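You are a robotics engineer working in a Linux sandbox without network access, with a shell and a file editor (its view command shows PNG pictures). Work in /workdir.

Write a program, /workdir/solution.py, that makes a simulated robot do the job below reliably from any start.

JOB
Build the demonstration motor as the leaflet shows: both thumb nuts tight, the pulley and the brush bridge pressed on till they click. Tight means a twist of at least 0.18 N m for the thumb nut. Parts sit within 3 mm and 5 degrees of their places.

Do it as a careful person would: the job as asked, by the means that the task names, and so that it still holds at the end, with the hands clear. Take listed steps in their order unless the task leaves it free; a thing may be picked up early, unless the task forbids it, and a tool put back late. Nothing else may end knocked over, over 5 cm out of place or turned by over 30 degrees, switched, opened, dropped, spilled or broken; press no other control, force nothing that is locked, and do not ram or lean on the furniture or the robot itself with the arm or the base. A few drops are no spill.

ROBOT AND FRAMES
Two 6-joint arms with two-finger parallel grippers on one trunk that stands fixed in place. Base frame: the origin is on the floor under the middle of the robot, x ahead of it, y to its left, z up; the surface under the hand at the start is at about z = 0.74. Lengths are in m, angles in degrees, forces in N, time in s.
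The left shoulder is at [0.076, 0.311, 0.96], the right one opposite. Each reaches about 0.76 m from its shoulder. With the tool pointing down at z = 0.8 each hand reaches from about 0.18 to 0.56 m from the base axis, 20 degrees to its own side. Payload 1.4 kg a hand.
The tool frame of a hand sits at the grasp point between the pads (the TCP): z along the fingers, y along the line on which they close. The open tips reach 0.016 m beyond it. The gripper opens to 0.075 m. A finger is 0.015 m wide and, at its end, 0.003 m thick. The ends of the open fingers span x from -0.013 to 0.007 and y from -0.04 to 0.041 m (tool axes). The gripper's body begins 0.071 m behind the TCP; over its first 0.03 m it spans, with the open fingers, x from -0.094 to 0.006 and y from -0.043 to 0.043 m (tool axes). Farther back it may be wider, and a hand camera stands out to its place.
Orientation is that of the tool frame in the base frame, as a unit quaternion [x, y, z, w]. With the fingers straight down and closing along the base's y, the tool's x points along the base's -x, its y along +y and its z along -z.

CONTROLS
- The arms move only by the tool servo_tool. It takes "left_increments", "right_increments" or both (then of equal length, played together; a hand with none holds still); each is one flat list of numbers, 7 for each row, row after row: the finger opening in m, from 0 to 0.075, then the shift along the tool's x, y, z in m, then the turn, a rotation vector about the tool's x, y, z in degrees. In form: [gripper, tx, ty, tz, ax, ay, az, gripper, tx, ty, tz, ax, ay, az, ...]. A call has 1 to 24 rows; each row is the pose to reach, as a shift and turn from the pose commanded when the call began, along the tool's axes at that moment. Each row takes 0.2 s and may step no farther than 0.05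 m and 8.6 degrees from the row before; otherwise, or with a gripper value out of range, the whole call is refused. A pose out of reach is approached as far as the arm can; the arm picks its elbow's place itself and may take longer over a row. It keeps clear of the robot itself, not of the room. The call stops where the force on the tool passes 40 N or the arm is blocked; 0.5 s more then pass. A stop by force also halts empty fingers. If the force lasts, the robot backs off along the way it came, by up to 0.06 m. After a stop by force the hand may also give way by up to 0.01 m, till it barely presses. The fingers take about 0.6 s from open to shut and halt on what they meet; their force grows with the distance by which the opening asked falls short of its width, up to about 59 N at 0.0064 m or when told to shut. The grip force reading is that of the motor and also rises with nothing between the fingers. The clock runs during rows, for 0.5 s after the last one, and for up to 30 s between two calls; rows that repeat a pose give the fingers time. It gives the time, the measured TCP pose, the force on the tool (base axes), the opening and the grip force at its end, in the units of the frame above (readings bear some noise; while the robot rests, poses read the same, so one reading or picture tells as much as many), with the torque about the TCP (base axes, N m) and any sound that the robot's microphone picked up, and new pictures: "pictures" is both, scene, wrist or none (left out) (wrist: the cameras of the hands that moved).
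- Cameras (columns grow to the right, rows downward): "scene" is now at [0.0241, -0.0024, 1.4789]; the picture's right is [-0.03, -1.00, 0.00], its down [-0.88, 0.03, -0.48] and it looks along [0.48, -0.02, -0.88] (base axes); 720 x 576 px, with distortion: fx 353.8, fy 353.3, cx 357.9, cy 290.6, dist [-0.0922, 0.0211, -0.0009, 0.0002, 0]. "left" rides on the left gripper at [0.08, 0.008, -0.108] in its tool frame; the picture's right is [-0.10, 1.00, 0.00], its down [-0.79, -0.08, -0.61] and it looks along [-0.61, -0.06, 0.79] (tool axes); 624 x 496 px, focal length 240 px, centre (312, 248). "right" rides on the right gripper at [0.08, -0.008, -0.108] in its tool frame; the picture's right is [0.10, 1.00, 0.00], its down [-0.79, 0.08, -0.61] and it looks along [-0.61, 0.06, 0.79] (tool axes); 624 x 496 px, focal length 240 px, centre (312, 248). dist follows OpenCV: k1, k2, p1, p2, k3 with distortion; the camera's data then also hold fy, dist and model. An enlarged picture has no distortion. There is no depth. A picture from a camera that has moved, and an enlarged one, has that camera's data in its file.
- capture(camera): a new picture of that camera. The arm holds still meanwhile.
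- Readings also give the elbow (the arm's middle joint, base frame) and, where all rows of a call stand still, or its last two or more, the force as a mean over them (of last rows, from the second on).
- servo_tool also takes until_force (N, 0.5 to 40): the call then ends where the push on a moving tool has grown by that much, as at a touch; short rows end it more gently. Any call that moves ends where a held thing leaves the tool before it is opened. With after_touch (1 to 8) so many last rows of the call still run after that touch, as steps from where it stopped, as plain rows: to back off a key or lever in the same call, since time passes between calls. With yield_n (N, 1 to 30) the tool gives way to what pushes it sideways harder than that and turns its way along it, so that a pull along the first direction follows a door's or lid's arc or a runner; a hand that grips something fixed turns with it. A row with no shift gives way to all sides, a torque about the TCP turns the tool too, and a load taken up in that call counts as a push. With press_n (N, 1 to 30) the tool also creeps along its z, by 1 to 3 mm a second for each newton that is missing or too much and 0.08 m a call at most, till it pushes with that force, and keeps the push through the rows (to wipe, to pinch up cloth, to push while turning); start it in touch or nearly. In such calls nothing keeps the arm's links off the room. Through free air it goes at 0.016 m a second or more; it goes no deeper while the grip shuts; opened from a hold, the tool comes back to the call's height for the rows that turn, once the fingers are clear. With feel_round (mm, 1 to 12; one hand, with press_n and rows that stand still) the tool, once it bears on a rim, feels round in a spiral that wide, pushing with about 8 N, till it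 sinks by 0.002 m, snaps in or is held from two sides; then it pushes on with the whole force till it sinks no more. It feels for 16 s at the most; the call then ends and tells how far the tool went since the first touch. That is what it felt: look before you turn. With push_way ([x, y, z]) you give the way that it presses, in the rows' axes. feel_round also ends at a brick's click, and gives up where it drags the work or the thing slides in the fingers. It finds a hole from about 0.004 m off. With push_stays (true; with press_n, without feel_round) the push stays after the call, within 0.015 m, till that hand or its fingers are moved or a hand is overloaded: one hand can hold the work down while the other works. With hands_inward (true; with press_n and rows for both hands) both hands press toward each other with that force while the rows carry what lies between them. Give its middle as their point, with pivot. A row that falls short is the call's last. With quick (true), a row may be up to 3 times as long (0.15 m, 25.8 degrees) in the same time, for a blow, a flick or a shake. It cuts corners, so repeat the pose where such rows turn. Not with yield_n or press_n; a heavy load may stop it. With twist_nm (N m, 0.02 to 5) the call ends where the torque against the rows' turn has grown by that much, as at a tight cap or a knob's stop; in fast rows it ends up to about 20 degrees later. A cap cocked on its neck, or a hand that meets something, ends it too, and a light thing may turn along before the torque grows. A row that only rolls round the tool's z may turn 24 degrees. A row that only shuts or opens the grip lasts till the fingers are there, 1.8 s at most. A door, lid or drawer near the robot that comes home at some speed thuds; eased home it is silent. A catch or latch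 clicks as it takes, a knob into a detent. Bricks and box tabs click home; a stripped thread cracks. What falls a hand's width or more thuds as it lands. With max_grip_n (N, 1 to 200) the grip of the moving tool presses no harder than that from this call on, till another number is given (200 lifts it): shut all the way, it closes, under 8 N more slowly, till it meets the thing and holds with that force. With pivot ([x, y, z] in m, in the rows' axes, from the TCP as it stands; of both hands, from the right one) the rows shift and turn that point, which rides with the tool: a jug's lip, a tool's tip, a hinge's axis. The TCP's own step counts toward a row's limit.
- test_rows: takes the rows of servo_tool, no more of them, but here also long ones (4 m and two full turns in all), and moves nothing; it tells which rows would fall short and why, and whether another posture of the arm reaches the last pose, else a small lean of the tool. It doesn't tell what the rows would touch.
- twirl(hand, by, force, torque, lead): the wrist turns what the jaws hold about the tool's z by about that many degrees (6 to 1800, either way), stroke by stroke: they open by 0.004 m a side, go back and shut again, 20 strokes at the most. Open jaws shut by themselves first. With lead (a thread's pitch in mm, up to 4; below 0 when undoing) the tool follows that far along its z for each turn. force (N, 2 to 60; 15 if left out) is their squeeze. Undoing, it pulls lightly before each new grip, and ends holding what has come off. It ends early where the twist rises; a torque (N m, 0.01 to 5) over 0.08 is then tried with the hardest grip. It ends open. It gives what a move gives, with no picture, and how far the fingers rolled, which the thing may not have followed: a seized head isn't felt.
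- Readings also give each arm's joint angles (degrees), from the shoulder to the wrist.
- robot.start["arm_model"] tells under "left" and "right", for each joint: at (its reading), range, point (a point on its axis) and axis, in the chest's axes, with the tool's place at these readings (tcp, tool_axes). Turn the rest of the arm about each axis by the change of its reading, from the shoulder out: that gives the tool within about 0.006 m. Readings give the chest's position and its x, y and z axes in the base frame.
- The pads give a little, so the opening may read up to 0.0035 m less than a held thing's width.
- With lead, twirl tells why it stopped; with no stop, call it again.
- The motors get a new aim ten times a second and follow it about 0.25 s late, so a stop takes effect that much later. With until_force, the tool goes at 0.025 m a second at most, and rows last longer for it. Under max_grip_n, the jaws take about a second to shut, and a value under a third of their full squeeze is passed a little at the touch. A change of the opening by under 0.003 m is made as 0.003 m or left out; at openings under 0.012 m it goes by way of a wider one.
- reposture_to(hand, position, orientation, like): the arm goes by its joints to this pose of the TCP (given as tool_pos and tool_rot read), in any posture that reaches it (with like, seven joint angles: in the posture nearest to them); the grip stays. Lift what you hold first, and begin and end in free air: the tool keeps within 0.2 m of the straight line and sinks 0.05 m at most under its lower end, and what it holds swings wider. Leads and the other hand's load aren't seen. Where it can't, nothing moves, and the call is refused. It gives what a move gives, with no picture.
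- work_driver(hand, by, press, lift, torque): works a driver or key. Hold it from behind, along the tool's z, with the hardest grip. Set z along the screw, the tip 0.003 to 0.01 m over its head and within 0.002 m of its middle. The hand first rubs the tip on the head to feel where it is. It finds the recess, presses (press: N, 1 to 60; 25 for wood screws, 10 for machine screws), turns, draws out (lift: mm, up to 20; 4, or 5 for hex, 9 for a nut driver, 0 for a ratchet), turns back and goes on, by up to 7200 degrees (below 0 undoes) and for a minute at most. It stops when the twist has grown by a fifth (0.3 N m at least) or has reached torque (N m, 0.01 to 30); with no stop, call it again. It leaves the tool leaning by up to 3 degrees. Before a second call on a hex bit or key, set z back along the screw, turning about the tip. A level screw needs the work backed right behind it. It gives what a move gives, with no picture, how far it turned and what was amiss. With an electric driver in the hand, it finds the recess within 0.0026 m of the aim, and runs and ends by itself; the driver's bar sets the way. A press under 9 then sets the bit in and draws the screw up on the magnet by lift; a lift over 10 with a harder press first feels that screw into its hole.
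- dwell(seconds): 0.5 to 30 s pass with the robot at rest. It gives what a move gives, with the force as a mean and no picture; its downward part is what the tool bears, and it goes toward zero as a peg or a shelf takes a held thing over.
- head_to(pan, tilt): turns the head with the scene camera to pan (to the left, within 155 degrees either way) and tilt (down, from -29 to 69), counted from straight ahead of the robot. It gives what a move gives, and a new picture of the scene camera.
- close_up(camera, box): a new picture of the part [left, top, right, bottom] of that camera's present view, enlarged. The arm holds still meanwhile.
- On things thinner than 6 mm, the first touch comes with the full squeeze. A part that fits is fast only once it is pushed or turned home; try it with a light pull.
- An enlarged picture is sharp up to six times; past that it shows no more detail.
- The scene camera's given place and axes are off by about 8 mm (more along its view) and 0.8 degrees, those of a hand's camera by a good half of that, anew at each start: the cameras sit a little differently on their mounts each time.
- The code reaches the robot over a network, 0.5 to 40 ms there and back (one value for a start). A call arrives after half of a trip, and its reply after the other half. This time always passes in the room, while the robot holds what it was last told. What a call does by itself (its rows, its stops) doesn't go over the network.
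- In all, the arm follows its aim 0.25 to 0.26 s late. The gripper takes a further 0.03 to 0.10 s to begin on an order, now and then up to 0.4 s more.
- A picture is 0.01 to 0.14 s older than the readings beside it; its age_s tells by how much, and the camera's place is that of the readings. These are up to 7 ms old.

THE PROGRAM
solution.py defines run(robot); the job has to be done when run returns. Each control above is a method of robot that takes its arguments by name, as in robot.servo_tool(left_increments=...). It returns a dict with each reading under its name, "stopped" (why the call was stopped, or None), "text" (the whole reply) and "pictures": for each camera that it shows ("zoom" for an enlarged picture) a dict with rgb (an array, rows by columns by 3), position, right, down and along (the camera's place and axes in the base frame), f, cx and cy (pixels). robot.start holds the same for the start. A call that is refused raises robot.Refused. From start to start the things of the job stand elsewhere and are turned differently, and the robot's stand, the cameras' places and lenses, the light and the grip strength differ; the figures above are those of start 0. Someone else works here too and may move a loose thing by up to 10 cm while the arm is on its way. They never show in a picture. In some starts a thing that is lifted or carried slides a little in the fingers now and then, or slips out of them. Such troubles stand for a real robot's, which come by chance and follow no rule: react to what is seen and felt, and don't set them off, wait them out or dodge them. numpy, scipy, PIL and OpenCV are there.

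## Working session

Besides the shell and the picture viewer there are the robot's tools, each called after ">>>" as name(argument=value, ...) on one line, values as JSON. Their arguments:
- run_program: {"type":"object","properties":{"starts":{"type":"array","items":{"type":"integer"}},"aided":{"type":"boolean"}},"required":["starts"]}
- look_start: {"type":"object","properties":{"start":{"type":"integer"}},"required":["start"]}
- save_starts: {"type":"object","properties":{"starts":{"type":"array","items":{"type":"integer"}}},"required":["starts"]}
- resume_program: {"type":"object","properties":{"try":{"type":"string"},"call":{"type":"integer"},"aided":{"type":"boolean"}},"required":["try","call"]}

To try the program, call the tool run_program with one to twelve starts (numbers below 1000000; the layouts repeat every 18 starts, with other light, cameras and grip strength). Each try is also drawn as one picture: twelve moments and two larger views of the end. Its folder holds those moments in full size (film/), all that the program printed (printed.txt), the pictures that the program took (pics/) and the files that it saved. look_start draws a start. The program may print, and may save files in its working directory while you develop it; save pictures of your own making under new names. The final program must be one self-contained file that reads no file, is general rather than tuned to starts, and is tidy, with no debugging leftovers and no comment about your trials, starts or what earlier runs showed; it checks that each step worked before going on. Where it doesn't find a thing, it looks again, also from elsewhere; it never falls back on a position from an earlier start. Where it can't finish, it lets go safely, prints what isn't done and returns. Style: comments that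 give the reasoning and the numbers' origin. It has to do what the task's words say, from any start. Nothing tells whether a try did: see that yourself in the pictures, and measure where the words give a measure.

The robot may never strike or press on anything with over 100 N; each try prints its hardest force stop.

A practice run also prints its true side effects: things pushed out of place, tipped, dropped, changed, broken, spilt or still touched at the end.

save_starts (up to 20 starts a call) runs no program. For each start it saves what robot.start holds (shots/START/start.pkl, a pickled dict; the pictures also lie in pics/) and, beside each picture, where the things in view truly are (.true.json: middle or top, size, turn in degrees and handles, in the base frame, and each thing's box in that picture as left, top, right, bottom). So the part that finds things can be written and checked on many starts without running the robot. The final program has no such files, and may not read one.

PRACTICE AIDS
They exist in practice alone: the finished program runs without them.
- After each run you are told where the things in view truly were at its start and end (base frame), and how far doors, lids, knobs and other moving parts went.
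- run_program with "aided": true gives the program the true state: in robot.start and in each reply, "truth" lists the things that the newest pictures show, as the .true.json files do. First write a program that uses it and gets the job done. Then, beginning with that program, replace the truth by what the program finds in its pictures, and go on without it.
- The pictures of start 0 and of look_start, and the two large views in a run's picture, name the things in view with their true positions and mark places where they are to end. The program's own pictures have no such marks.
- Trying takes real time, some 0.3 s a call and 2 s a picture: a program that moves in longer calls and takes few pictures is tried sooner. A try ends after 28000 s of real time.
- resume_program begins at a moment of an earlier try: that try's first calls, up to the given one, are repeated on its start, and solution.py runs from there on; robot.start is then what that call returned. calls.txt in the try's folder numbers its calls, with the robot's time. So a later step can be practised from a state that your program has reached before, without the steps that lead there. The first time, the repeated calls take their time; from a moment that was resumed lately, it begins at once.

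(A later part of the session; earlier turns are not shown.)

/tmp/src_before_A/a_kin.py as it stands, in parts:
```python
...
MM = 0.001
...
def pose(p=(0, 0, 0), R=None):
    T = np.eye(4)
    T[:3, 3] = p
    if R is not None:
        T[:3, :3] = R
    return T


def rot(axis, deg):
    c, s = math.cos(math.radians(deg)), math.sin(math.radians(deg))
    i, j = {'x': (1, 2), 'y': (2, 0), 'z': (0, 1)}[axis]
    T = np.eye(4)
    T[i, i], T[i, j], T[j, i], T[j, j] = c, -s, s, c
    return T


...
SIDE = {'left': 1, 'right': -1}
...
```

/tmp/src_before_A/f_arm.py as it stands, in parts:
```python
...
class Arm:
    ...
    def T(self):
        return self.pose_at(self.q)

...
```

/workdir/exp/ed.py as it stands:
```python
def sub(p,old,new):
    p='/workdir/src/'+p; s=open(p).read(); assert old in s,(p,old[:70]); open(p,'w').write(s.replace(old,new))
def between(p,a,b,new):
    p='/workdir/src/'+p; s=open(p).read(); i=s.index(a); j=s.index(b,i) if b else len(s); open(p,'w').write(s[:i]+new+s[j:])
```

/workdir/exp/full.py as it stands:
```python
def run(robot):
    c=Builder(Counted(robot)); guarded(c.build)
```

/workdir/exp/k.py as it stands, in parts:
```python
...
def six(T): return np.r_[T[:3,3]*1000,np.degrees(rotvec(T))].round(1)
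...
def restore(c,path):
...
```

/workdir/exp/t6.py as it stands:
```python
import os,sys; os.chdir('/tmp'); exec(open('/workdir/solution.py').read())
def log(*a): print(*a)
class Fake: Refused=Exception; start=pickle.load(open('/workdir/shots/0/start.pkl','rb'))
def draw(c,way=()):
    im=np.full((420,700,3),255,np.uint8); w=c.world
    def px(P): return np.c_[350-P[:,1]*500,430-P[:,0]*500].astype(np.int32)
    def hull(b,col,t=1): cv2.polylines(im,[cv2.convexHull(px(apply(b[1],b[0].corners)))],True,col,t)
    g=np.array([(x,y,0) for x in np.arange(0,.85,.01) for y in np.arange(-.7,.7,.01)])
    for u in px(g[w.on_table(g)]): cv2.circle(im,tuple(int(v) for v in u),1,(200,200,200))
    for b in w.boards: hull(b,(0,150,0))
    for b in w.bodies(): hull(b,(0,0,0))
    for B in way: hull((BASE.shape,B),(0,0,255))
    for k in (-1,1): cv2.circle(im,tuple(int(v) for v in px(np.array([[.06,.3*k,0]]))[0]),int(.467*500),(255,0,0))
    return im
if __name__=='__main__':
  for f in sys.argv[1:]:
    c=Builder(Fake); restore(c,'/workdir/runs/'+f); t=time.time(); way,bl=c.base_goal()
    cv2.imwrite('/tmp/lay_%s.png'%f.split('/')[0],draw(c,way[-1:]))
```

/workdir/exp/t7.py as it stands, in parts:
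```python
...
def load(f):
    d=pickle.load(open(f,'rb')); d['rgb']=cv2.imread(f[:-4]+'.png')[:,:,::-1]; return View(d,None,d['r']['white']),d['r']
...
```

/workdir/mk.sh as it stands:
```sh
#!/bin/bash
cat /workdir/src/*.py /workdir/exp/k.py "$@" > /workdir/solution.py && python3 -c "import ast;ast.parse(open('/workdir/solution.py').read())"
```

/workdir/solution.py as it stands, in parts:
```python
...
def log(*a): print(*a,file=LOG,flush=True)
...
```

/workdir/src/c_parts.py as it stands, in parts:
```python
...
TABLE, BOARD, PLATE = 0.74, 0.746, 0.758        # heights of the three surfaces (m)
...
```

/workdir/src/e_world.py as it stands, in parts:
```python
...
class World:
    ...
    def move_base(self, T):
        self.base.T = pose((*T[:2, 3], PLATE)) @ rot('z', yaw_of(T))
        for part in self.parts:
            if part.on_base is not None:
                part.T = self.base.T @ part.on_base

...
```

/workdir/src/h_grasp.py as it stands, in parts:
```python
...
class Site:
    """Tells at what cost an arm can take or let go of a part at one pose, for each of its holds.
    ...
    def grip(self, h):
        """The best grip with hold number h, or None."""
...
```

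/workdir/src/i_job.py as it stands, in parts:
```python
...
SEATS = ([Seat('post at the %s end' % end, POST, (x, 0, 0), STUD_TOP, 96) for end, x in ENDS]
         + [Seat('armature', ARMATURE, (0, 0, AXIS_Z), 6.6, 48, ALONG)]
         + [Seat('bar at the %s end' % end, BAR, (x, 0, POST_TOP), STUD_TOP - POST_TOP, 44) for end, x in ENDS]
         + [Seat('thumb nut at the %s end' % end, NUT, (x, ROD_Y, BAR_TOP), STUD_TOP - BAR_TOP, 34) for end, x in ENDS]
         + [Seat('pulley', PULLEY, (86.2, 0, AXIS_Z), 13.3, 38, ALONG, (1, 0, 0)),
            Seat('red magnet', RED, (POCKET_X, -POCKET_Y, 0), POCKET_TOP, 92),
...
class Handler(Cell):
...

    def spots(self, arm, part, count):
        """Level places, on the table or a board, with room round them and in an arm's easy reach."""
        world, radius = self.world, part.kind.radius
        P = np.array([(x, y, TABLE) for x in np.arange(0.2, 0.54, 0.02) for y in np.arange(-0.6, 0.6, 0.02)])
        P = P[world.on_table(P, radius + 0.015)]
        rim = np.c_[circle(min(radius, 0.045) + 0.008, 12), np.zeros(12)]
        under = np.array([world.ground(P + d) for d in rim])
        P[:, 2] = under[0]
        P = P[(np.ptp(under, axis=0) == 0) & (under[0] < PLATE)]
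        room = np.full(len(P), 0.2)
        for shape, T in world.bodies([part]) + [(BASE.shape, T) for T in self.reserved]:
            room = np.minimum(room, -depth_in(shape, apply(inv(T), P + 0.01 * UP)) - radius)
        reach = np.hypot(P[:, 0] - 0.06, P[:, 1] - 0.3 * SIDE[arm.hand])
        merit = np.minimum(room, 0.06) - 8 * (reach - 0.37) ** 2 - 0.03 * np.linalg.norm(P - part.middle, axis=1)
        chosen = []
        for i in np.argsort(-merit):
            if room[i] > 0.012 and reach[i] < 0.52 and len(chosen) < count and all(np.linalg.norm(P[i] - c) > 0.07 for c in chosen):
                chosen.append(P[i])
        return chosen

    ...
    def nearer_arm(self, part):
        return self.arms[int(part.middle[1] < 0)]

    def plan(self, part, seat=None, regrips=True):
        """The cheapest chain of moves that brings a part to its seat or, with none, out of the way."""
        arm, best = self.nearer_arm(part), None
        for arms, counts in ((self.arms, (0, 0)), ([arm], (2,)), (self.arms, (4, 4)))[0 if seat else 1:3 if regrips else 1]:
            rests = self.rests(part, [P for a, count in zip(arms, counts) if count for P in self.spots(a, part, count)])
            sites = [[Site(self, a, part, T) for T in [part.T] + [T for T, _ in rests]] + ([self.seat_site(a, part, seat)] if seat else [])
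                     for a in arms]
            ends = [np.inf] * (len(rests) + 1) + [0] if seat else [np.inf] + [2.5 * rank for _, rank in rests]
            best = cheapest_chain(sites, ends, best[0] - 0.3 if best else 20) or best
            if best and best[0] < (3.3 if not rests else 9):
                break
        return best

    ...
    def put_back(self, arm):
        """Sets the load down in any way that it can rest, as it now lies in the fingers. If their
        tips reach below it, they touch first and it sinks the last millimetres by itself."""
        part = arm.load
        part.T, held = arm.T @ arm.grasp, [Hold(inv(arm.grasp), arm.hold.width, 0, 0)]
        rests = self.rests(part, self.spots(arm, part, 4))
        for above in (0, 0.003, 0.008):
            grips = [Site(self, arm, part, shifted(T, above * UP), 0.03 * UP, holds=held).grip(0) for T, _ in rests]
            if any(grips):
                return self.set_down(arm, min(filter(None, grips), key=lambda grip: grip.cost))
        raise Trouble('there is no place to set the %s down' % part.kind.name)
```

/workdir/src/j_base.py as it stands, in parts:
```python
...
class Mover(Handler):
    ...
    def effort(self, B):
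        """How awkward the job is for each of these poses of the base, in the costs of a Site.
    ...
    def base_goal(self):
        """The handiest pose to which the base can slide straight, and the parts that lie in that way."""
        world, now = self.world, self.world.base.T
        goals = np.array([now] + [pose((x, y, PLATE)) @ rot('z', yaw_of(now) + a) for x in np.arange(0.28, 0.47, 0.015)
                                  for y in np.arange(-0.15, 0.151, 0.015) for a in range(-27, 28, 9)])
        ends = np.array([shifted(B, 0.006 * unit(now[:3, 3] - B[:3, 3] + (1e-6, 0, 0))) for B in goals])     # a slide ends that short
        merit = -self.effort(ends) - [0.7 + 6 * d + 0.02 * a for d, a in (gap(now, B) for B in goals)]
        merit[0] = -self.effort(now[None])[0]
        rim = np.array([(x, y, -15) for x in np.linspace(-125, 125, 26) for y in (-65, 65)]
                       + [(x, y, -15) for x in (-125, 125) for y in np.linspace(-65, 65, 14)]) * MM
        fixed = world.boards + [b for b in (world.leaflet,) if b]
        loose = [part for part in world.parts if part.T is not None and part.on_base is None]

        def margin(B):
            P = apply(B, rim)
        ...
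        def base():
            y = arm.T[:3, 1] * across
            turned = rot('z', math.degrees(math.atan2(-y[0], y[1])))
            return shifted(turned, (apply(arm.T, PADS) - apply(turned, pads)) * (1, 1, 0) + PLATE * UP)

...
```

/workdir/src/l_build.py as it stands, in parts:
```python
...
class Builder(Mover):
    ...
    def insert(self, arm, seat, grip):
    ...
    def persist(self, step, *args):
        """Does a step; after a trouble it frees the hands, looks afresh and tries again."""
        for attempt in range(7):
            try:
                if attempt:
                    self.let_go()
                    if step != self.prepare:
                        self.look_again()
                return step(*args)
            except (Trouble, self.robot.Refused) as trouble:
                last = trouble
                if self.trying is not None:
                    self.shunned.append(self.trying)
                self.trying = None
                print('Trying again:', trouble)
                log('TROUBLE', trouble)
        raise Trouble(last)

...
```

```bash
cd /workdir; python3 - <<'EOF'
import sys; sys.path.insert(0,'/workdir/exp')
from ed import *
sub('j_base.py',"for a in range(-27, 28, 9)]","for a in range(-30, 31, 10)]")
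sub('j_base.py',"merit = -self.effort(ends) - [","merit = -np.maximum(self.effort(goals), self.effort(ends)) - [")
EOF
./mk.sh exp/full.py; cat > /tmp/d1.py <<'EOF'
import sys; sys.argv=sys.argv[:1]; __name__='x'; exec(open('/workdir/exp/t6.py').read())
c=Builder(Fake); restore(c,'/workdir/runs/015_start12/cp_cal.pkl'); way,bl=c.base_goal(); c.world.move_base(way[-1])
for seat in SEATS[:5]:
    part=[p for p in c.world.parts if p.kind is seat.kind and not p.seat][0]; part.seat=seat; part.on_base=seat.T; c.world.move_base(c.world.base.T)
for p in c.world.parts[-2:]:
    print(six(p.T),p.T[:3,2])
    s=Site(c,c.arms[0],p,p.T); print([(h.lean,round(float(x),1),s.grip(i) and round(s.grip(i).cost,1)) for i,(h,x) in enumerate(zip(s.holds,s.costs.copy())) if x<99])
    for seat in SEATS[5:7]:
        plan=c.plan(p,seat); print(plan and ('%.1f'%plan[0],[(a.arm.hand[0],g.hold.lean,round(g.hold.width/MM),round(float(g.cost),1),round(float(h.cost),1)) for a,g,b,h in plan[1]]))
EOF
python3 /tmp/d1.py; ls shots/12 shots/12/pics 2>/dev/null; python3 -c "
import json,glob
for f in glob.glob('/workdir/shots/12/**/*scene*.true.json',recursive=True):
    for t in json.load(open(f)): print(t)
" | cut -c1-250 | grep -i nut
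```

```text
GOAL [ 512.   15.  758.   -0.   -0. -159.] [ 385.   -0.  758.   -0.    0. -129.] effort 40.6 -> 0.1 []
[549.7 343.9 746.3  -2.9  -1.1 168.2] [-0.04 -0.01  1.  ]
[(-45, 0.4, np.float64(0.4)), (-45, 0.4, np.float64(0.4)), (-45, 0.4, np.float64(0.4)), (-30, 0.2, np.float64(0.2)), (-30, 0.2, np.float64(0.2)), (-30, 0.2, np.float64(0.2)), (-15, 0.1, np.float64(0.1)), (-15, 0.1, np.float64(0.1)), (-15, 0.1, np.float64(0.1)), (-15, 0.1, np.float64(0.1)), (0, 0.0, np.float64(0.0)), (0, 0.0, np.float64(0.0)), (0, 0.0, np.float64(0.0)), (0, 0.0, np.float64(0.0)), (15, 0.1, np.float64(0.1)), (15, 0.1, np.float64(0.1)), (15, 0.1, np.float64(0.1)), (15, 0.1, np.float64(0.1)), (30, 0.2, np.float64(0.2)), (30, 0.2, np.float64(0.2)), (30, 0.2, np.float64(0.2)), (30, 0.2, np.float64(0.2))]
('1.3', [('l', 0, 26, 0.0, 0.0)])
('1.3', [('l', 0, 26, 0.0, 0.0)])
[396.2 202.2 746.2   1.2  -1.2   1.6] [-0.02 -0.02  1.  ]
[(-45, 0.4, np.float64(0.4)), (-45, 0.4, np.float64(0.4)), (-45, 0.4, np.float64(0.4)), (-30, 0.2, np.float64(0.2)), (-30, 0.2, np.float64(0.2)), (-30, 0.2, np.float64(0.2)), (-15, 0.0, np.float64(0.0)), (-15, 0.0, np.float64(0.0)), (-15, 0.0, np.float64(0.0)), (-15, 0.0, np.float64(0.0)), (0, 0.0, np.float64(0.0)), (0, 0.0, np.float64(0.0)), (0, 0.0, np.float64(0.0)), (0, 0.0, np.float64(0.0)), (15, 0.0, np.float64(0.0)), (15, 0.0, np.float64(0.0)), (15, 0.0, np.float64(0.0)), (15, 0.0, np.float64(0.0)), (30, 0.2, np.float64(0.2)), (30, 0.2, np.float64(0.2)), (30, 0.2, np.float64(0.2)), (30, 0.2, np.float64(0.2))]
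('1.3', [('l', 0, 26, 0.0, 0.0)])
('1.3', [('l', 0, 26, 0.0, 0.0)])
shots/12:
pics
start.pkl

shots/12/pics:
000_left.json
000_left.png
000_left.true.json
000_right.json
000_right.png
000_right.true.json
000_scene.json
000_scene.png
000_scene.true.json
```

```bash
cd /workdir; python3 - <<'EOF'
import sys; sys.path.insert(0,'/workdir/exp')
from ed import *
sub('i_job.py',"""    def spots(self, arm, part, count):
        \"\"\"Level places, on the table or a board, with room round them and in an arm's easy reach.\"\"\"""","""    def spots(self, arms, part, count):
        \"\"\"Level places, on the table or a board, with room round them and in these arms' easy reach.\"\"\"""")
sub('i_job.py',"reach = np.hypot(P[:, 0] - 0.06, P[:, 1] - 0.3 * SIDE[arm.hand])","reach = np.max([np.hypot(P[:, 0] - 0.06, P[:, 1] - 0.3 * SIDE[arm.hand]) for arm in arms], axis=0)")
sub('i_job.py',"reach[i] < 0.52 and","reach[i] < 0.55 and")
between('i_job.py',"        arm, best = self.nearer_arm(part), None","            sites = [[Site(","""        near, both, best = [self.nearer_arm(part)], self.arms, None
        # The search widens by stages: straight there, by way of other grips, and with a change of hands.
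        stages = [(both, []), (near, [(near, 2)]), (both, [(both[:1], 3), (both[1:], 3), (both, 3)])]
        for arms, places in stages[0 if seat else 1:3 if regrips else 1]:
            rests = self.rests(part, [P for reaching, count in places for P in self.spots(reaching, part, count)])
""")
sub('i_job.py',"self.spots(arm, part, 4)","self.spots([arm], part, 4)")
EOF
./mk.sh exp/full.py; cat > /tmp/d1.py <<'EOF'
import sys; sys.argv=sys.argv[:1]; __name__='x'; exec(open('/workdir/exp/t6.py').read())
for run,B in (('015_start12',(400,-75,174)),('025_start19',(415,-75,153)),('025_start20',(415,-75,-16)),('025_start21',(374,-105,-21))):
  c=Builder(Fake); restore(c,'/workdir/runs/%s/cp_cal.pkl'%run); c.world.move_base(pose((B[0]*MM,B[1]*MM,PLATE))@rot('z',B[2]))
  for seat in SEATS[:5]:
    part=[p for p in c.world.parts if p.kind is seat.kind and not p.seat][0]; part.seat=seat; part.on_base=seat.T; c.world.move_base(c.world.base.T)
  for p in c.world.parts[-2:]:
    print(run,six(p.T)[:3],c.spots(c.arms,p,3))
    for seat in SEATS[5:7]:
        plan=c.plan(p,seat); print(plan and ('%.1f'%plan[0],[(a.arm.hand[0],g.hold.lean,round(g.hold.width/MM),round(float(g.cost),1),round(float(h.cost),1)) for a,g,b,h in plan[1]]))
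EOF
python3 /tmp/d1.py
```

```text
015_start12 [549.7 343.9 746.3] [array([0.3 , 0.06, 0.74]), array([0.38, 0.02, 0.74]), array([0.36, 0.1 , 0.74])]
('2.0', [('l', 0, 26, 0.0, 0.0), ('r', 0, 26, 0.0, 0.0)])
('1.3', [('l', 0, 26, 0.0, 0.3)])
015_start12 [396.2 202.2 746.2] [array([0.3 , 0.06, 0.74]), array([0.38, 0.02, 0.74]), array([0.36, 0.1 , 0.74])]
('2.0', [('l', 0, 26, 0.0, 0.0), ('r', 0, 26, 0.0, 0.0)])
('1.3', [('l', 0, 26, 0.0, 0.3)])
025_start19 [391.4 128.9 746.1] [array([0.3 , 0.04, 0.74]), array([0.3 , 0.12, 0.74]), array([0.4 , 0.06, 0.75])]
('2.1', [('r', 0, 26, 1.1, 0.1)])
('1.0', [('l', 0, 26, 0.0, 0.1)])
025_start19 [590.9  34.9 743.9] [array([0.3 , 0.04, 0.74]), array([0.3 , 0.12, 0.74]), array([0.4 , 0.06, 0.75])]
('2.6', [('r', 0, 26, 0.9, 0.0)])
('2.6', [('r', 0, 26, 0.9, 0.0)])
025_start20 [593.9 211.3 746.1] [array([0.32, 0.06, 0.74]), array([0.4 , 0.04, 0.74]), array([0.48, 0.02, 0.74])]
('1.0', [('l', 0, 26, 0.0, 0.0)])
('2.3', [('l', 0, 26, 0.0, 0.0), ('r', 0, 26, 0.0, 0.2)])
025_start20 [377.  218.5 746.1] [array([0.32, 0.06, 0.74]), array([0.4 , 0.04, 0.74]), array([0.48, 0.02, 0.74])]
('1.0', [('l', 0, 26, 0.0, 0.0)])
('2.2', [('l', 0, 26, 0.0, 0.0), ('r', 0, 26, 0.0, 0.2)])
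025_start21 [513.3 226.4 746. ] [array([0.24, 0.06, 0.74]), array([ 0.24, -0.02,  0.74]), array([0.32, 0.02, 0.74])]
('1.0', [('l', 0, 26, 0.0, 0.0)])
('2.4', [('l', 0, 26, 0.0, 0.0), ('r', 0, 26, 0.0, 0.1)])
025_start21 [275.3 163.2 746.1] [array([0.24, 0.06, 0.74]), array([ 0.24, -0.02,  0.74]), array([0.32, 0.02, 0.74])]
('1.0', [('l', 0, 26, 0.0, 0.0)])
('1.8', [('r', 0, 26, 0.5, 0.1)])
```

```bash
cd /workdir; python3 - <<'EOF'
import sys; sys.path.insert(0,'/workdir/exp')
from ed import *
sub('l_build.py',"""            except (Trouble, self.robot.Refused) as trouble:
                last = trouble
""","""            except (Trouble, ValueError, self.robot.Refused) as trouble:
                last = trouble
                if not isinstance(trouble, Trouble): log('ERROR', traceback.format_exc())
""")
EOF
./mk.sh exp/full.py; python3 -m pyflakes solution.py 2>/dev/null | head; rm -f STOP; df -h /workdir | tail -1; du -sh runs
```

```text
/dev/vda        252G  5.0G   77G   7% /
3.5G	runs
```

>>> run_program(starts=[30,31,32,33,34,35,36,37,38,39,40,43])

```text
start 30: the program ran to its end; ended at 1484 s after 1033 calls; force stops 0; side effects: none; picture: runs/026_start30/film.png
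truly, at the start (base frame, m): motor base middle [0.513, 0.016, 0.785], turned -158.0 degrees; bearing post middle [0.647, 0.334, 0.749], turned -25.0 degrees; bearing bar middle [0.458, 0.249, 0.752], turned -83.0 degrees; bearing post middle [0.408, 0.388, 0.752], turned 89.0 degrees; bearing bar middle [0.339, 0.268, 0.75], turned 34.0 degrees; armature middle [0.425, -0.315, 0.776], turned 3.0 degrees; red magnet middle [0.56, -0.152, 0.75], turned 179.0 degrees; blue magnet middle [0.531, -0.476, 0.75], turned 168.0 degrees; thumb nut middle [0.395, 0.202, 0.753], turned -114.0 degrees; thumb nut middle [0.547, 0.346, 0.753], turned 153.0 degrees; pulley middle [0.548, -0.36, 0.753], turned 54.0 degrees; brush bridge middle [0.37, -0.306, 0.754], turned -171.0 degrees; bearing board middle [0.482, 0.252, 0.743], turned -91.0 degrees; armature board middle [0.495, -0.313, 0.759], turned -88.0 degrees
truly, at the end (base frame, m): motor base middle [0.402, 0.007, 0.785], turned -131.0 degrees; bearing post middle [0.449, 0.06, 0.785], turned -131.0 degrees; bearing bar middle [0.449, 0.06, 0.818], turned 49.0 degrees; bearing post middle [0.356, -0.047, 0.785], turned -131.0 degrees; bearing bar middle [0.356, -0.046, 0.818], turned -130.0 degrees; armature middle [0.398, 0.002, 0.808], turned -40.0 degrees; red magnet middle [0.367, 0.021, 0.793], turned 48.0 degrees; blue magnet middle [0.421, -0.026, 0.793], turned -131.0 degrees; thumb nut middle [0.368, -0.056, 0.831], turned 40.0 degrees; thumb nut middle [0.46, 0.049, 0.831], turned 133.0 degrees; pulley middle [0.342, -0.063, 0.808], turned -41.0 degrees; brush bridge middle [0.429, 0.038, 0.798], turned -131.0 degrees; armature board middle [0.495, -0.313, 0.759], turned -88.0 degrees; bearing board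 middle [0.482, 0.252, 0.743], turned -91.0 degrees

start 31: the program ran to its end; ended at 449 s after 331 calls; force stops 0; side effects: none; picture: runs/026_start31/film.png
truly, at the start (base frame, m): motor base middle [0.39, -0.022, 0.785], turned -177.0 degrees; bearing post middle [0.302, 0.253, 0.773], turned 10.0 degrees; bearing bar middle [0.262, 0.348, 0.751], turned -101.0 degrees; bearing post middle [0.494, 0.205, 0.773], turned -102.0 degrees; bearing bar middle [0.501, 0.141, 0.751], turned 51.0 degrees; armature middle [0.319, -0.313, 0.776], turned 3.0 degrees; red magnet middle [0.425, -0.258, 0.781], turned 83.0 degrees; blue magnet middle [0.476, -0.4, 0.781], turned 125.0 degrees; thumb nut middle [0.328, 0.157, 0.753], turned -73.0 degrees; thumb nut middle [0.407, 0.161, 0.753], turned 141.0 degrees; pulley middle [0.396, -0.433, 0.752], turned 113.0 degrees; brush bridge middle [0.28, -0.198, 0.754], turned 92.0 degrees; bearing board middle [0.38, 0.245, 0.743], turned -90.0 degrees; armature board middle [0.389, -0.311, 0.759], turned -88.0 degrees; motor leaflet middle [0.695, -0.04, 0.873], turned -76.0 degrees
truly, at the end (base frame, m): motor base middle [0.354, 0.015, 0.785], turned -177.0 degrees; bearing post middle [0.284, 0.012, 0.785], turned 3.0 degrees; bearing bar middle [0.262, 0.348, 0.751], turned -101.0 degrees; bearing post middle [0.424, 0.018, 0.785], turned -177.0 degrees; bearing bar middle [0.424, 0.018, 0.818], turned 3.0 degrees; armature middle [0.345, 0.014, 0.808], turned -87.0 degrees; red magnet middle [0.425, -0.258, 0.781], turned 83.0 degrees; blue magnet middle [0.476, -0.4, 0.781], turned 125.0 degrees; thumb nut middle [0.328, 0.157, 0.753], turned -73.0 degrees; thumb nut middle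 [0.407, 0.161, 0.753], turned 141.0 degrees; pulley middle [0.396, -0.433, 0.752], turned 113.0 degrees; brush bridge middle [0.28, -0.198, 0.754], turned 92.0 degrees; armature board middle [0.389, -0.311, 0.759], turned -88.0 degrees; bearing board middle [0.38, 0.245, 0.743], turned -90.0 degrees
Trying again: no grip brings the bar to its place
Trying again: no grip brings the bar to its place
Trying again: no grip brings the bar to its place
Trying again: no grip brings the bar to its place
Trying again: no grip brings the bar to its place
Trying again: no grip brings the bar to its place
Trying again: no grip brings the bar to its place
gave up no grip brings the bar to its place

start 32: the program ran to its end; ended at 967 s after 662 calls; force stops 0; side effects: none; picture: runs/026_start32/film.png
truly, at the start (base frame, m): motor base middle [0.388, 0.023, 0.785], turned 1.0 degrees; bearing post middle [0.375, 0.156, 0.773], turned 50.0 degrees; bearing bar middle [0.424, 0.35, 0.751], turned -47.0 degrees; bearing post middle [0.591, 0.231, 0.752], turned -5.0 degrees; bearing bar middle [0.297, 0.14, 0.746], turned -98.0 degrees; armature middle [0.361, -0.3, 0.776], turned 2.0 degrees; red magnet middle [0.308, -0.188, 0.781], turned 79.0 degrees; blue magnet middle [0.532, -0.303, 0.781], turned 150.0 degrees; thumb nut middle [0.384, 0.273, 0.753], turned 27.0 degrees; thumb nut middle [0.314, 0.235, 0.753], turned -31.0 degrees; pulley middle [0.477, -0.419, 0.752], turned -154.0 degrees; brush bridge middle [0.471, -0.208, 0.754], turned 117.0 degrees; bearing board middle [0.431, 0.241, 0.743], turned -95.0 degrees; armature board middle [0.431, -0.297, 0.759], turned -88.0 degrees
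truly, at the end (base frame, m): motor base middle [0.356, 0.0, 0.785], turned 1.0 degrees; bearing post middle [0.287, -0.001, 0.785], turned 1.0 degrees; bearing bar middle [0.287, -0.001, 0.818], turned 2.0 degrees; bearing post middle [0.427, 0.001, 0.785], turned -179.0 degrees; bearing bar middle [0.427, 0.002, 0.818], turned 1.0 degrees; armature middle [0.363, 0.0, 0.808], turned 91.0 degrees; red magnet middle [0.369, -0.036, 0.793], turned -179.0 degrees; blue magnet middle [0.532, -0.303, 0.781], turned 149.0 degrees; thumb nut middle [0.286, 0.015, 0.831], turned 7.0 degrees; thumb nut middle [0.426, 0.017, 0.831], turned 98.0 degrees; pulley middle [0.449, 0.001, 0.808], turned -89.0 degrees; brush bridge middle [0.471, -0.208, 0.754], turned 45.0 degrees; armature board middle [0.431, -0.297, 0.759], turned -88.0 degrees; bearing board middle [0.431, 0.241, 0.743], turned -95.0 degrees
Trying again: no free way for the right arm
Trying again: no free way for the right arm
Trying again: no free way for the right arm
Trying again: no free way for the right arm
Trying again: no free way for the right arm
Trying again: no free way for the right arm
Trying again: no free way for the right arm
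gave up no free way for the right arm

start 33: the program ran to its end; ended at 1120 s after 759 calls; force stops 0; side effects: none; picture: runs/026_start33/film.png
truly, at the start (base frame, m): motor base middle [0.409, 0.076, 0.785], turned -40.0 degrees; bearing post middle [0.343, 0.335, 0.773], turned 178.0 degrees; bearing bar middle [0.479, 0.436, 0.752], turned -116.0 degrees; bearing post middle [0.357, 0.224, 0.76], turned -96.0 degrees; bearing bar middle [0.286, 0.364, 0.75], turned -24.0 degrees; armature middle [0.371, -0.267, 0.776], turned 10.0 degrees; red magnet middle [0.552, -0.231, 0.781], turned -81.0 degrees; blue magnet middle [0.566, -0.099, 0.775], turned 108.0 degrees; thumb nut middle [0.473, 0.378, 0.753], turned 105.0 degrees; thumb nut middle [0.512, 0.284, 0.753], turned -34.0 degrees; pulley middle [0.3, -0.184, 0.753], turned 108.0 degrees; brush bridge middle [0.47, -0.187, 0.754], turned -83.0 degrees; bearing board middle [0.426, 0.345, 0.743], turned -93.0 degrees; armature board middle [0.44, -0.255, 0.759], turned -80.0 degrees
truly, at the end (base frame, m): motor base middle [0.361, 0.044, 0.785], turned -39.0 degrees; bearing post middle [0.307, 0.088, 0.785], turned 140.0 degrees; bearing bar middle [0.307, 0.088, 0.818], turned 141.0 degrees; bearing post middle [0.416, -0.001, 0.785], turned -40.0 degrees; bearing bar middle [0.416, -0.001, 0.818], turned -37.0 degrees; armature middle [0.367, 0.039, 0.808], turned 51.0 degrees; red magnet middle [0.348, 0.008, 0.793], turned -39.0 degrees; blue magnet middle [0.592, 0.042, 0.75], turned 117.0 degrees; thumb nut middle [0.318, 0.101, 0.831], turned 69.0 degrees; thumb nut middle [0.426, 0.012, 0.831], turned 33.0 degrees; pulley middle [0.433, -0.016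, 0.808], turned -130.0 degrees; brush bridge middle [0.47, -0.187, 0.754], turned -76.0 degrees; bearing board middle [0.426, 0.345, 0.743], turned -93.0 degrees; armature board middle [0.44, -0.255, 0.759], turned -80.0 degrees
Trying again: the right arm was stopped: stopped in row 8 (right hand): the held thing left the tool; the commanded pose is now the measured one
Trying again: no hand can grip the base
Trying again: no hand can grip the base
Trying again: no hand can grip the base
Trying again: no hand can grip the base
Trying again: no hand can grip the base
Trying again: no hand can grip the base
gave up no hand can grip the base

start 34: the program ran to its end; ended at 1299 s after 908 calls; force stops 0; side effects: none; picture: runs/026_start34/film.png
truly, at the start (base frame, m): motor base middle [0.528, -0.121, 0.785], turned 85.0 degrees; bearing post middle [0.45, 0.255, 0.773], turned -40.0 degrees; bearing bar middle [0.421, 0.089, 0.752], turned -28.0 degrees; bearing post middle [0.523, 0.071, 0.773], turned 125.0 degrees; bearing bar middle [0.473, 0.152, 0.752], turned 91.0 degrees; armature middle [0.372, -0.404, 0.776], turned -9.0 degrees; red magnet middle [0.473, -0.456, 0.781], turned 3.0 degrees; blue magnet middle [0.471, -0.529, 0.781], turned -77.0 degrees; thumb nut middle [0.613, 0.245, 0.747], turned 131.0 degrees; thumb nut middle [0.514, 0.211, 0.753], turned 125.0 degrees; pulley middle [0.475, -0.328, 0.753], turned 163.0 degrees; brush bridge middle [0.566, -0.41, 0.754], turned -71.0 degrees; bearing board middle [0.453, 0.161, 0.743], turned -87.0 degrees; armature board middle [0.44, -0.417, 0.759], turned -100.0 degrees
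truly, at the end (base frame, m): motor base middle [0.402, -0.099, 0.785], turned 85.0 degrees; bearing post middle [0.396, -0.169, 0.785], turned -95.0 degrees; bearing bar middle [0.395, -0.169, 0.818], turned -95.0 degrees; bearing post middle [0.408, -0.029, 0.785], turned 85.0 degrees; bearing bar middle [0.409, -0.029, 0.818], turned 85.0 degrees; armature middle [0.403, -0.093, 0.808], turned 176.0 degrees; red magnet middle [0.439, -0.09, 0.793], turned 85.0 degrees; blue magnet middle [0.367, -0.084, 0.793], turned -95.0 degrees; thumb nut middle [0.379, -0.167, 0.831], turned -13.0 degrees; thumb nut middle [0.392, -0.028, 0.831], turned 69.0 degrees; pulley middle [0.41, -0.007, 0.808], turned -5.0 degrees; brush bridge middle [0.398, -0.14, 0.798], turned -95.0 degrees; armature board middle [0.44, -0.417, 0.759], turned -100.0 degrees
Trying again: the left arm was stopped: stopped in row 3 (left hand): the held thing left the tool; the commanded pose is now the measured one
Trying again: the nut is not where it was

start 35: the program ran to its end; ended at 291 s after 177 calls; force stops 0; side effects: dm base is still touched; picture: runs/026_start35/film.png
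truly, at the start (base frame, m): motor base middle [0.495, -0.118, 0.785], turned -89.0 degrees; bearing post middle [0.314, 0.214, 0.773], turned 49.0 degrees; bearing bar middle [0.448, 0.244, 0.752], turned 159.0 degrees; bearing post middle [0.52, 0.163, 0.773], turned -115.0 degrees; bearing bar middle [0.419, 0.099, 0.752], turned -61.0 degrees; armature middle [0.36, -0.41, 0.776], turned 1.0 degrees; red magnet middle [0.374, -0.573, 0.75], turned 28.0 degrees; blue magnet middle [0.431, -0.505, 0.781], turned -2.0 degrees; thumb nut middle [0.321, 0.068, 0.753], turned -31.0 degrees; thumb nut middle [0.454, 0.146, 0.753], turned -76.0 degrees; pulley middle [0.294, -0.327, 0.752], turned 53.0 degrees; brush bridge middle [0.574, -0.339, 0.753], turned 0.0 degrees; bearing board middle [0.404, 0.148, 0.743], turned -99.0 degrees; armature board middle [0.43, -0.41, 0.759], turned -90.0 degrees
truly, at the end (base frame, m): motor base middle [0.495, -0.118, 0.785], turned -89.0 degrees; bearing post middle [0.314, 0.214, 0.773], turned 49.0 degrees; bearing bar middle [0.448, 0.244, 0.752], turned 159.0 degrees; bearing post middle [0.52, 0.163, 0.773], turned -115.0 degrees; bearing bar middle [0.419, 0.099, 0.752], turned -61.0 degrees; armature middle [0.36, -0.41, 0.776], turned 1.0 degrees; red magnet middle [0.374, -0.573, 0.75], turned 28.0 degrees; blue magnet middle [0.431, -0.505, 0.781], turned -2.0 degrees; thumb nut middle [0.321, 0.068, 0.753], turned -31.0 degrees; thumb nut middle [0.454, 0.146, 0.753], turned -76.0 degrees; pulley middle [0.294, -0.327, 0.752], turned 53.0 degrees; brush bridge middle [0.574, -0.339, 0.753], turned 0.0 degrees; motor leaflet middle [0.741, -0.064, 0.873], turned -87.0 degrees; bearing board middle [0.404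, 0.148, 0.743], turned -99.0 degrees; armature board middle [0.43, -0.41, 0.759], turned -90.0 degrees
Trying again: the fingers missed the base's pockets
Trying again: the fingers missed the base's pockets
Trying again: the fingers missed the base's pockets
Trying again: the fingers missed the base's pockets
Trying again: the fingers missed the base's pockets
Trying again: the fingers missed the base's pockets
Trying again: the fingers missed the base's pockets
gave up the fingers missed the base's pockets

start 36: the program ran to its end; ended at 1227 s after 889 calls; force stops 0; side effects: none; picture: runs/026_start36/film.png
truly, at the start (base frame, m): motor base middle [0.413, -0.038, 0.785], turned 25.0 degrees; bearing post middle [0.325, 0.225, 0.773], turned 40.0 degrees; bearing bar middle [0.572, 0.262, 0.752], turned 141.0 degrees; bearing post middle [0.532, 0.169, 0.773], turned 141.0 degrees; bearing bar middle [0.453, 0.199, 0.752], turned -51.0 degrees; armature middle [0.327, -0.321, 0.776], turned 1.0 degrees; red magnet middle [0.403, -0.223, 0.781], turned -59.0 degrees; blue magnet middle [0.392, -0.351, 0.781], turned 8.0 degrees; thumb nut middle [0.457, 0.347, 0.753], turned 64.0 degrees; thumb nut middle [0.381, 0.19, 0.753], turned -25.0 degrees; pulley middle [0.566, -0.208, 0.747], turned 11.0 degrees; brush bridge middle [0.528, -0.424, 0.752], turned -51.0 degrees; bearing board middle [0.443, 0.26, 0.743], turned -93.0 degrees; armature board middle [0.397, -0.32, 0.759], turned -89.0 degrees
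truly, at the end (base frame, m): motor base middle [0.351, 0.002, 0.785], turned 6.0 degrees; bearing post middle [0.281, -0.005, 0.785], turned 6.0 degrees; bearing bar middle [0.421, 0.009, 0.818], turned -174.0 degrees; bearing post middle [0.421, 0.01, 0.785], turned -174.0 degrees; bearing bar middle [0.281, -0.006, 0.818], turned 6.0 degrees; armature middle [0.357, 0.003, 0.808], turned -84.0 degrees; red magnet middle [0.367, -0.032, 0.793], turned 6.0 degrees; blue magnet middle [0.359, 0.039, 0.793], turned -174.0 degrees; thumb nut middle [0.28, 0.011, 0.831], turned 116.0 degrees; thumb nut middle [0.419, 0.025, 0.831], turned -20.0 degrees; pulley middle [0.443, 0.012, 0.808], turned 96.0 degrees; brush bridge middle [0.31, -0.002, 0.798], turned -173.0 degrees; armature board middle [0.397, -0.32, 0.759], turned -89.0 degrees; bearing board middle [0.443, 0.26, 0.743], turned -93.0 degrees
Trying again: the pulley is not where it was
Trying again: the right arm was stopped: stopped in row 5 (right hand): the held thing left the tool; the commanded pose is now the measured one

start 37: the program ran to its end; ended at 1527 s after 1081 calls; force stops 0; side effects: none; picture: runs/026_start37/film.png
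truly, at the start (base frame, m): motor base middle [0.511, -0.082, 0.785], turned 171.0 degrees; bearing post middle [0.34, 0.186, 0.767], turned -136.0 degrees; bearing bar middle [0.541, 0.046, 0.752], turned 80.0 degrees; bearing post middle [0.468, 0.277, 0.749], turned 105.0 degrees; bearing bar middle [0.572, 0.163, 0.752], turned 87.0 degrees; armature middle [0.41, -0.41, 0.776], turned 0.0 degrees; red magnet middle [0.358, -0.297, 0.781], turned 101.0 degrees; blue magnet middle [0.602, -0.42, 0.781], turned 148.0 degrees; thumb nut middle [0.6, 0.035, 0.75], turned 35.0 degrees; thumb nut middle [0.401, 0.132, 0.753], turned 76.0 degrees; pulley middle [0.342, -0.413, 0.752], turned -28.0 degrees; brush bridge middle [0.609, -0.538, 0.752], turned -82.0 degrees; bearing board middle [0.515, 0.142, 0.743], turned -88.0 degrees; armature board middle [0.48, -0.41, 0.759], turned -90.0 degrees
truly, at the end (base frame, m): motor base middle [0.412, -0.077, 0.785], turned 161.0 degrees; bearing post middle [0.346, -0.054, 0.785], turned 161.0 degrees; bearing bar middle [0.346, -0.054, 0.818], turned -19.0 degrees; bearing post middle [0.479, -0.1, 0.785], turned -19.0 degrees; bearing bar middle [0.479, -0.1, 0.818], turned 162.0 degrees; armature middle [0.406, -0.075, 0.808], turned -108.0 degrees; red magnet middle [0.413, -0.039, 0.793], turned 160.0 degrees; blue magnet middle [0.39, -0.108, 0.793], turned 161.0 degrees; thumb nut middle [0.473, -0.115, 0.831], turned -136.0 degrees; thumb nut middle [0.341, -0.07, 0.831], turned 149.0 degrees; pulley middle [0.325, -0.047, 0.808], turned -109.0 degrees; brush bridge middle [0.451, -0.091, 0.798], turned -19.0 degrees; armature board middle [0.48, -0.41, 0.759], turned -90.0 degrees
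Trying again: the pulley lies badly in the fingers
Trying again: the brush bridge doesn't sit in its place
Trying again: the bridge is stuck
Trying again: the base is not where it was

start 38: the program ran to its end; ended at 1301 s after 928 calls; force stops 0; side effects: none; picture: runs/026_start38/film.png
truly, at the start (base frame, m): motor base middle [0.473, -0.017, 0.785], turned -17.0 degrees; bearing post middle [0.56, 0.284, 0.773], turned 58.0 degrees; bearing bar middle [0.458, 0.203, 0.752], turned -114.0 degrees; bearing post middle [0.366, 0.276, 0.773], turned -13.0 degrees; bearing bar middle [0.418, 0.316, 0.75], turned -171.0 degrees; armature middle [0.427, -0.334, 0.776], turned 1.0 degrees; red magnet middle [0.318, -0.256, 0.75], turned 81.0 degrees; blue magnet middle [0.592, -0.292, 0.781], turned -150.0 degrees; thumb nut middle [0.58, 0.208, 0.753], turned 152.0 degrees; thumb nut middle [0.363, 0.216, 0.753], turned -155.0 degrees; pulley middle [0.494, -0.245, 0.753], turned -179.0 degrees; brush bridge middle [0.618, -0.352, 0.754], turned 27.0 degrees; bearing board middle [0.461, 0.202, 0.743], turned -92.0 degrees; armature board middle [0.497, -0.334, 0.759], turned -89.0 degrees
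truly, at the end (base frame, m): motor base middle [0.408, -0.075, 0.785], turned -17.0 degrees; bearing post middle [0.474, -0.095, 0.785], turned -17.0 degrees; bearing bar middle [0.341, -0.055, 0.818], turned 165.0 degrees; bearing post middle [0.341, -0.055, 0.785], turned -17.0 degrees; bearing bar middle [0.474, -0.095, 0.818], turned 163.0 degrees; armature middle [0.415, -0.077, 0.808], turned 75.0 degrees; red magnet middle [0.409, -0.113, 0.793], turned -16.0 degrees; blue magnet middle [0.43, -0.044, 0.793], turned -17.0 degrees; thumb nut middle [0.48, -0.08, 0.831], turned -62.0 degrees; thumb nut middle [0.345, -0.04, 0.831], turned -162.0 degrees; pulley middle [0.497, -0.101, 0.808], turned 73.0 degrees; brush bridge middle [0.369, -0.063, 0.798], turned 164.0 degrees; armature board middle [0.497, -0.333, 0.759], turned -89.0 degrees; bearing board middle [0.461, 0.202, 0.743], turned -92.0 degrees
Trying again: the fingers missed the nut

start 39: the program ran to its end; ended at 840 s after 581 calls; force stops 0; side effects: none; picture: runs/026_start39/film.png
truly, at the start (base frame, m): motor base middle [0.386, -0.101, 0.785], turned -21.0 degrees; bearing post middle [0.49, 0.14, 0.773], turned 29.0 degrees; bearing bar middle [0.293, 0.257, 0.751], turned 126.0 degrees; bearing post middle [0.57, 0.103, 0.771], turned 50.0 degrees; bearing bar middle [0.391, 0.163, 0.752], turned 77.0 degrees; armature middle [0.351, -0.362, 0.776], turned -22.0 degrees; red magnet middle [0.509, -0.316, 0.781], turned 18.0 degrees; blue magnet middle [0.383, -0.447, 0.781], turned -150.0 degrees; thumb nut middle [0.289, 0.167, 0.753], turned -133.0 degrees; pulley middle [0.451, -0.515, 0.753], turned -76.0 degrees; brush bridge middle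 [0.507, -0.383, 0.754], turned 51.0 degrees; bearing board middle [0.416, 0.169, 0.743], turned -83.0 degrees; armature board middle [0.416, -0.388, 0.759], turned -112.0 degrees
truly, at the end (base frame, m): motor base middle [0.386, -0.101, 0.785], turned -21.0 degrees; bearing post middle [0.321, -0.075, 0.785], turned -21.0 degrees; bearing bar middle [0.452, -0.126, 0.818], turned 160.0 degrees; bearing post middle [0.452, -0.127, 0.785], turned -20.0 degrees; bearing bar middle [0.321, -0.075, 0.818], turned 160.0 degrees; armature middle [0.393, -0.103, 0.808], turned 56.0 degrees; red magnet middle [0.509, -0.316, 0.781], turned 18.0 degrees; blue magnet middle [0.383, -0.447, 0.781], turned -150.0 degrees; thumb nut middle [0.29, 0.132, 0.753], turned 116.0 degrees; thumb nut middle [0.327, -0.061, 0.831], turned -30.0 degrees; pulley middle [0.451, -0.515, 0.753], turned -76.0 degrees; brush bridge middle [0.507, -0.383, 0.754], turned -2.0 degrees; armature board middle [0.416, -0.388, 0.759], turned -112.0 degrees; bearing board middle [0.416, 0.169, 0.743], turned -83.0 degrees
Trying again: the right arm was stopped: stopped in row 6 (right hand): the held thing left the tool; the commanded pose is now the measured one
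Trying again: no grip brings the nut to its place
Trying again: no grip brings the nut to its place
Trying again: no grip brings the nut to its place
Trying again: no grip brings the nut to its place
Trying again: no grip brings the nut to its place
Trying again: no grip brings the nut to its place
gave up no grip brings the nut to its place

start 40: the program ran to its end; ended at 1367 s after 1012 calls; force stops 0; side effects: dm pulley is still touched; picture: runs/026_start40/film.png
truly, at the start (base frame, m): motor base middle [0.443, -0.008, 0.785], turned 167.0 degrees; bearing post middle [0.463, 0.153, 0.773], turned -97.0 degrees; bearing bar middle [0.554, 0.348, 0.751], turned -151.0 degrees; bearing post middle [0.38, 0.148, 0.773], turned -41.0 degrees; bearing bar middle [0.456, 0.311, 0.752], turned -71.0 degrees; armature middle [0.321, -0.326, 0.776], turned 11.0 degrees; red magnet middle [0.456, -0.204, 0.781], turned 145.0 degrees; blue magnet middle [0.58, -0.347, 0.75], turned -100.0 degrees; thumb nut middle [0.286, 0.157, 0.747], turned -146.0 degrees; thumb nut middle [0.291, 0.254, 0.75], turned 149.0 degrees; pulley middle [0.428, -0.418, 0.753], turned -65.0 degrees; brush bridge middle [0.403, -0.31, 0.754], turned 91.0 degrees; bearing board middle [0.43, 0.245, 0.743], turned -90.0 degrees; armature board middle [0.39, -0.313, 0.759], turned -79.0 degrees
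truly, at the end (base frame, m): motor base middle [0.345, 0.042, 0.785], turned 175.0 degrees; bearing post middle [0.415, 0.037, 0.785], turned -5.0 degrees; bearing bar middle [0.275, 0.047, 0.818], turned 176.0 degrees; bearing post middle [0.276, 0.048, 0.785], turned -5.0 degrees; bearing bar middle [0.415, 0.037, 0.818], turned 174.0 degrees; armature middle [0.338, 0.044, 0.808], turned -94.0 degrees; red magnet middle [0.456, -0.204, 0.781], turned 145.0 degrees; blue magnet middle [0.58, -0.347, 0.75], turned -100.0 degrees; thumb nut middle [0.414, 0.021, 0.831], turned -167.0 degrees; thumb nut middle [0.274, 0.032, 0.831], turned 167.0 degrees; pulley middle [0.215, 0.054, 0.806], turned 84.0 degrees; brush bridge middle [0.403, -0.31, 0.754], turned 41.0 degrees; bearing board middle [0.43, 0.245, 0.743], turned -90.0 degrees; armature board middle [0.39, -0.313, 0.759], turned -79.0 degrees
Trying again: the pulley won't go in
Trying again: the pulley won't go in
Trying again: the right arm was stopped: stopped in row 3 (right hand): the held thing left the tool; the commanded pose is now the measured one
Trying again: the pulley won't go in
Trying again: the pulley doesn't lie in the fingers as it should
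Trying again: the pulley doesn't lie in the fingers as it should
Trying again: the pulley doesn't lie in the fingers as it should
gave up the pulley doesn't lie in the fingers as it should

start 43: the program ran to its end; ended at 633 s after 484 calls; force stops 0; side effects: none; picture: runs/026_start43/film.png
truly, at the start (base frame, m): motor base middle [0.412, -0.019, 0.785], turned -150.0 degrees; bearing post middle [0.532, 0.275, 0.773], turned -168.0 degrees; bearing bar middle [0.416, 0.153, 0.752], turned 128.0 degrees; bearing post middle [0.457, 0.25, 0.773], turned 51.0 degrees; bearing bar middle [0.332, 0.114, 0.749], turned -91.0 degrees; armature middle [0.36, -0.31, 0.776], turned 0.0 degrees; red magnet middle [0.606, -0.38, 0.75], turned 62.0 degrees; blue magnet middle [0.443, -0.252, 0.781], turned -98.0 degrees; thumb nut middle [0.482, 0.14, 0.751], turned 67.0 degrees; pulley middle [0.53, -0.249, 0.753], turned 66.0 degrees; brush bridge middle [0.286, -0.242, 0.753], turned 180.0 degrees; bearing board middle [0.44, 0.243, 0.743], turned -84.0 degrees; armature board middle [0.43, -0.31, 0.759], turned -90.0 degrees; motor leaflet middle [0.717, -0.056, 0.873], turned -95.0 degrees
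truly, at the end (base frame, m): motor base middle [0.357, 0.032, 0.785], turned -177.0 degrees; bearing post middle [0.286, 0.029, 0.785], turned -178.0 degrees; bearing bar middle [0.427, 0.035, 0.818], turned -178.0 degrees; bearing post middle [0.427, 0.035, 0.785], turned 2.0 degrees; bearing bar middle [0.286, 0.028, 0.818], turned -177.0 degrees; armature middle [0.348, 0.032, 0.808], turned -87.0 degrees; red magnet middle [0.606, -0.38, 0.75], turned 62.0 degrees; blue magnet middle [0.443, -0.252, 0.781], turned -98.0 degrees; thumb nut middle [0.482, 0.14, 0.751], turned 67.0 degrees; thumb nut middle [0.427, 0.019, 0.836], turned 24.0 degrees; pulley middle [0.53, -0.249, 0.753], turned 66.0 degrees; brush bridge middle [0.286, -0.242, 0.753], turned 180.0 degrees; bearing board middle [0.439, 0.243, 0.743], turned -84.0 degrees; motor leaflet middle [0.717, -0.056, 0.873], turned -95.0 degrees; armature board middle [0.43, -0.31, 0.759], turned -90.0 degrees
Trying again: the thumb nut at the commutator end doesn't sit in its place
Trying again: the nut is stuck
Trying again: the nut is stuck
Trying again: the nut is stuck
Trying again: the nut is stuck
Trying again: the nut is stuck
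Trying again: the nut is stuck
gave up the nut is stuck
```

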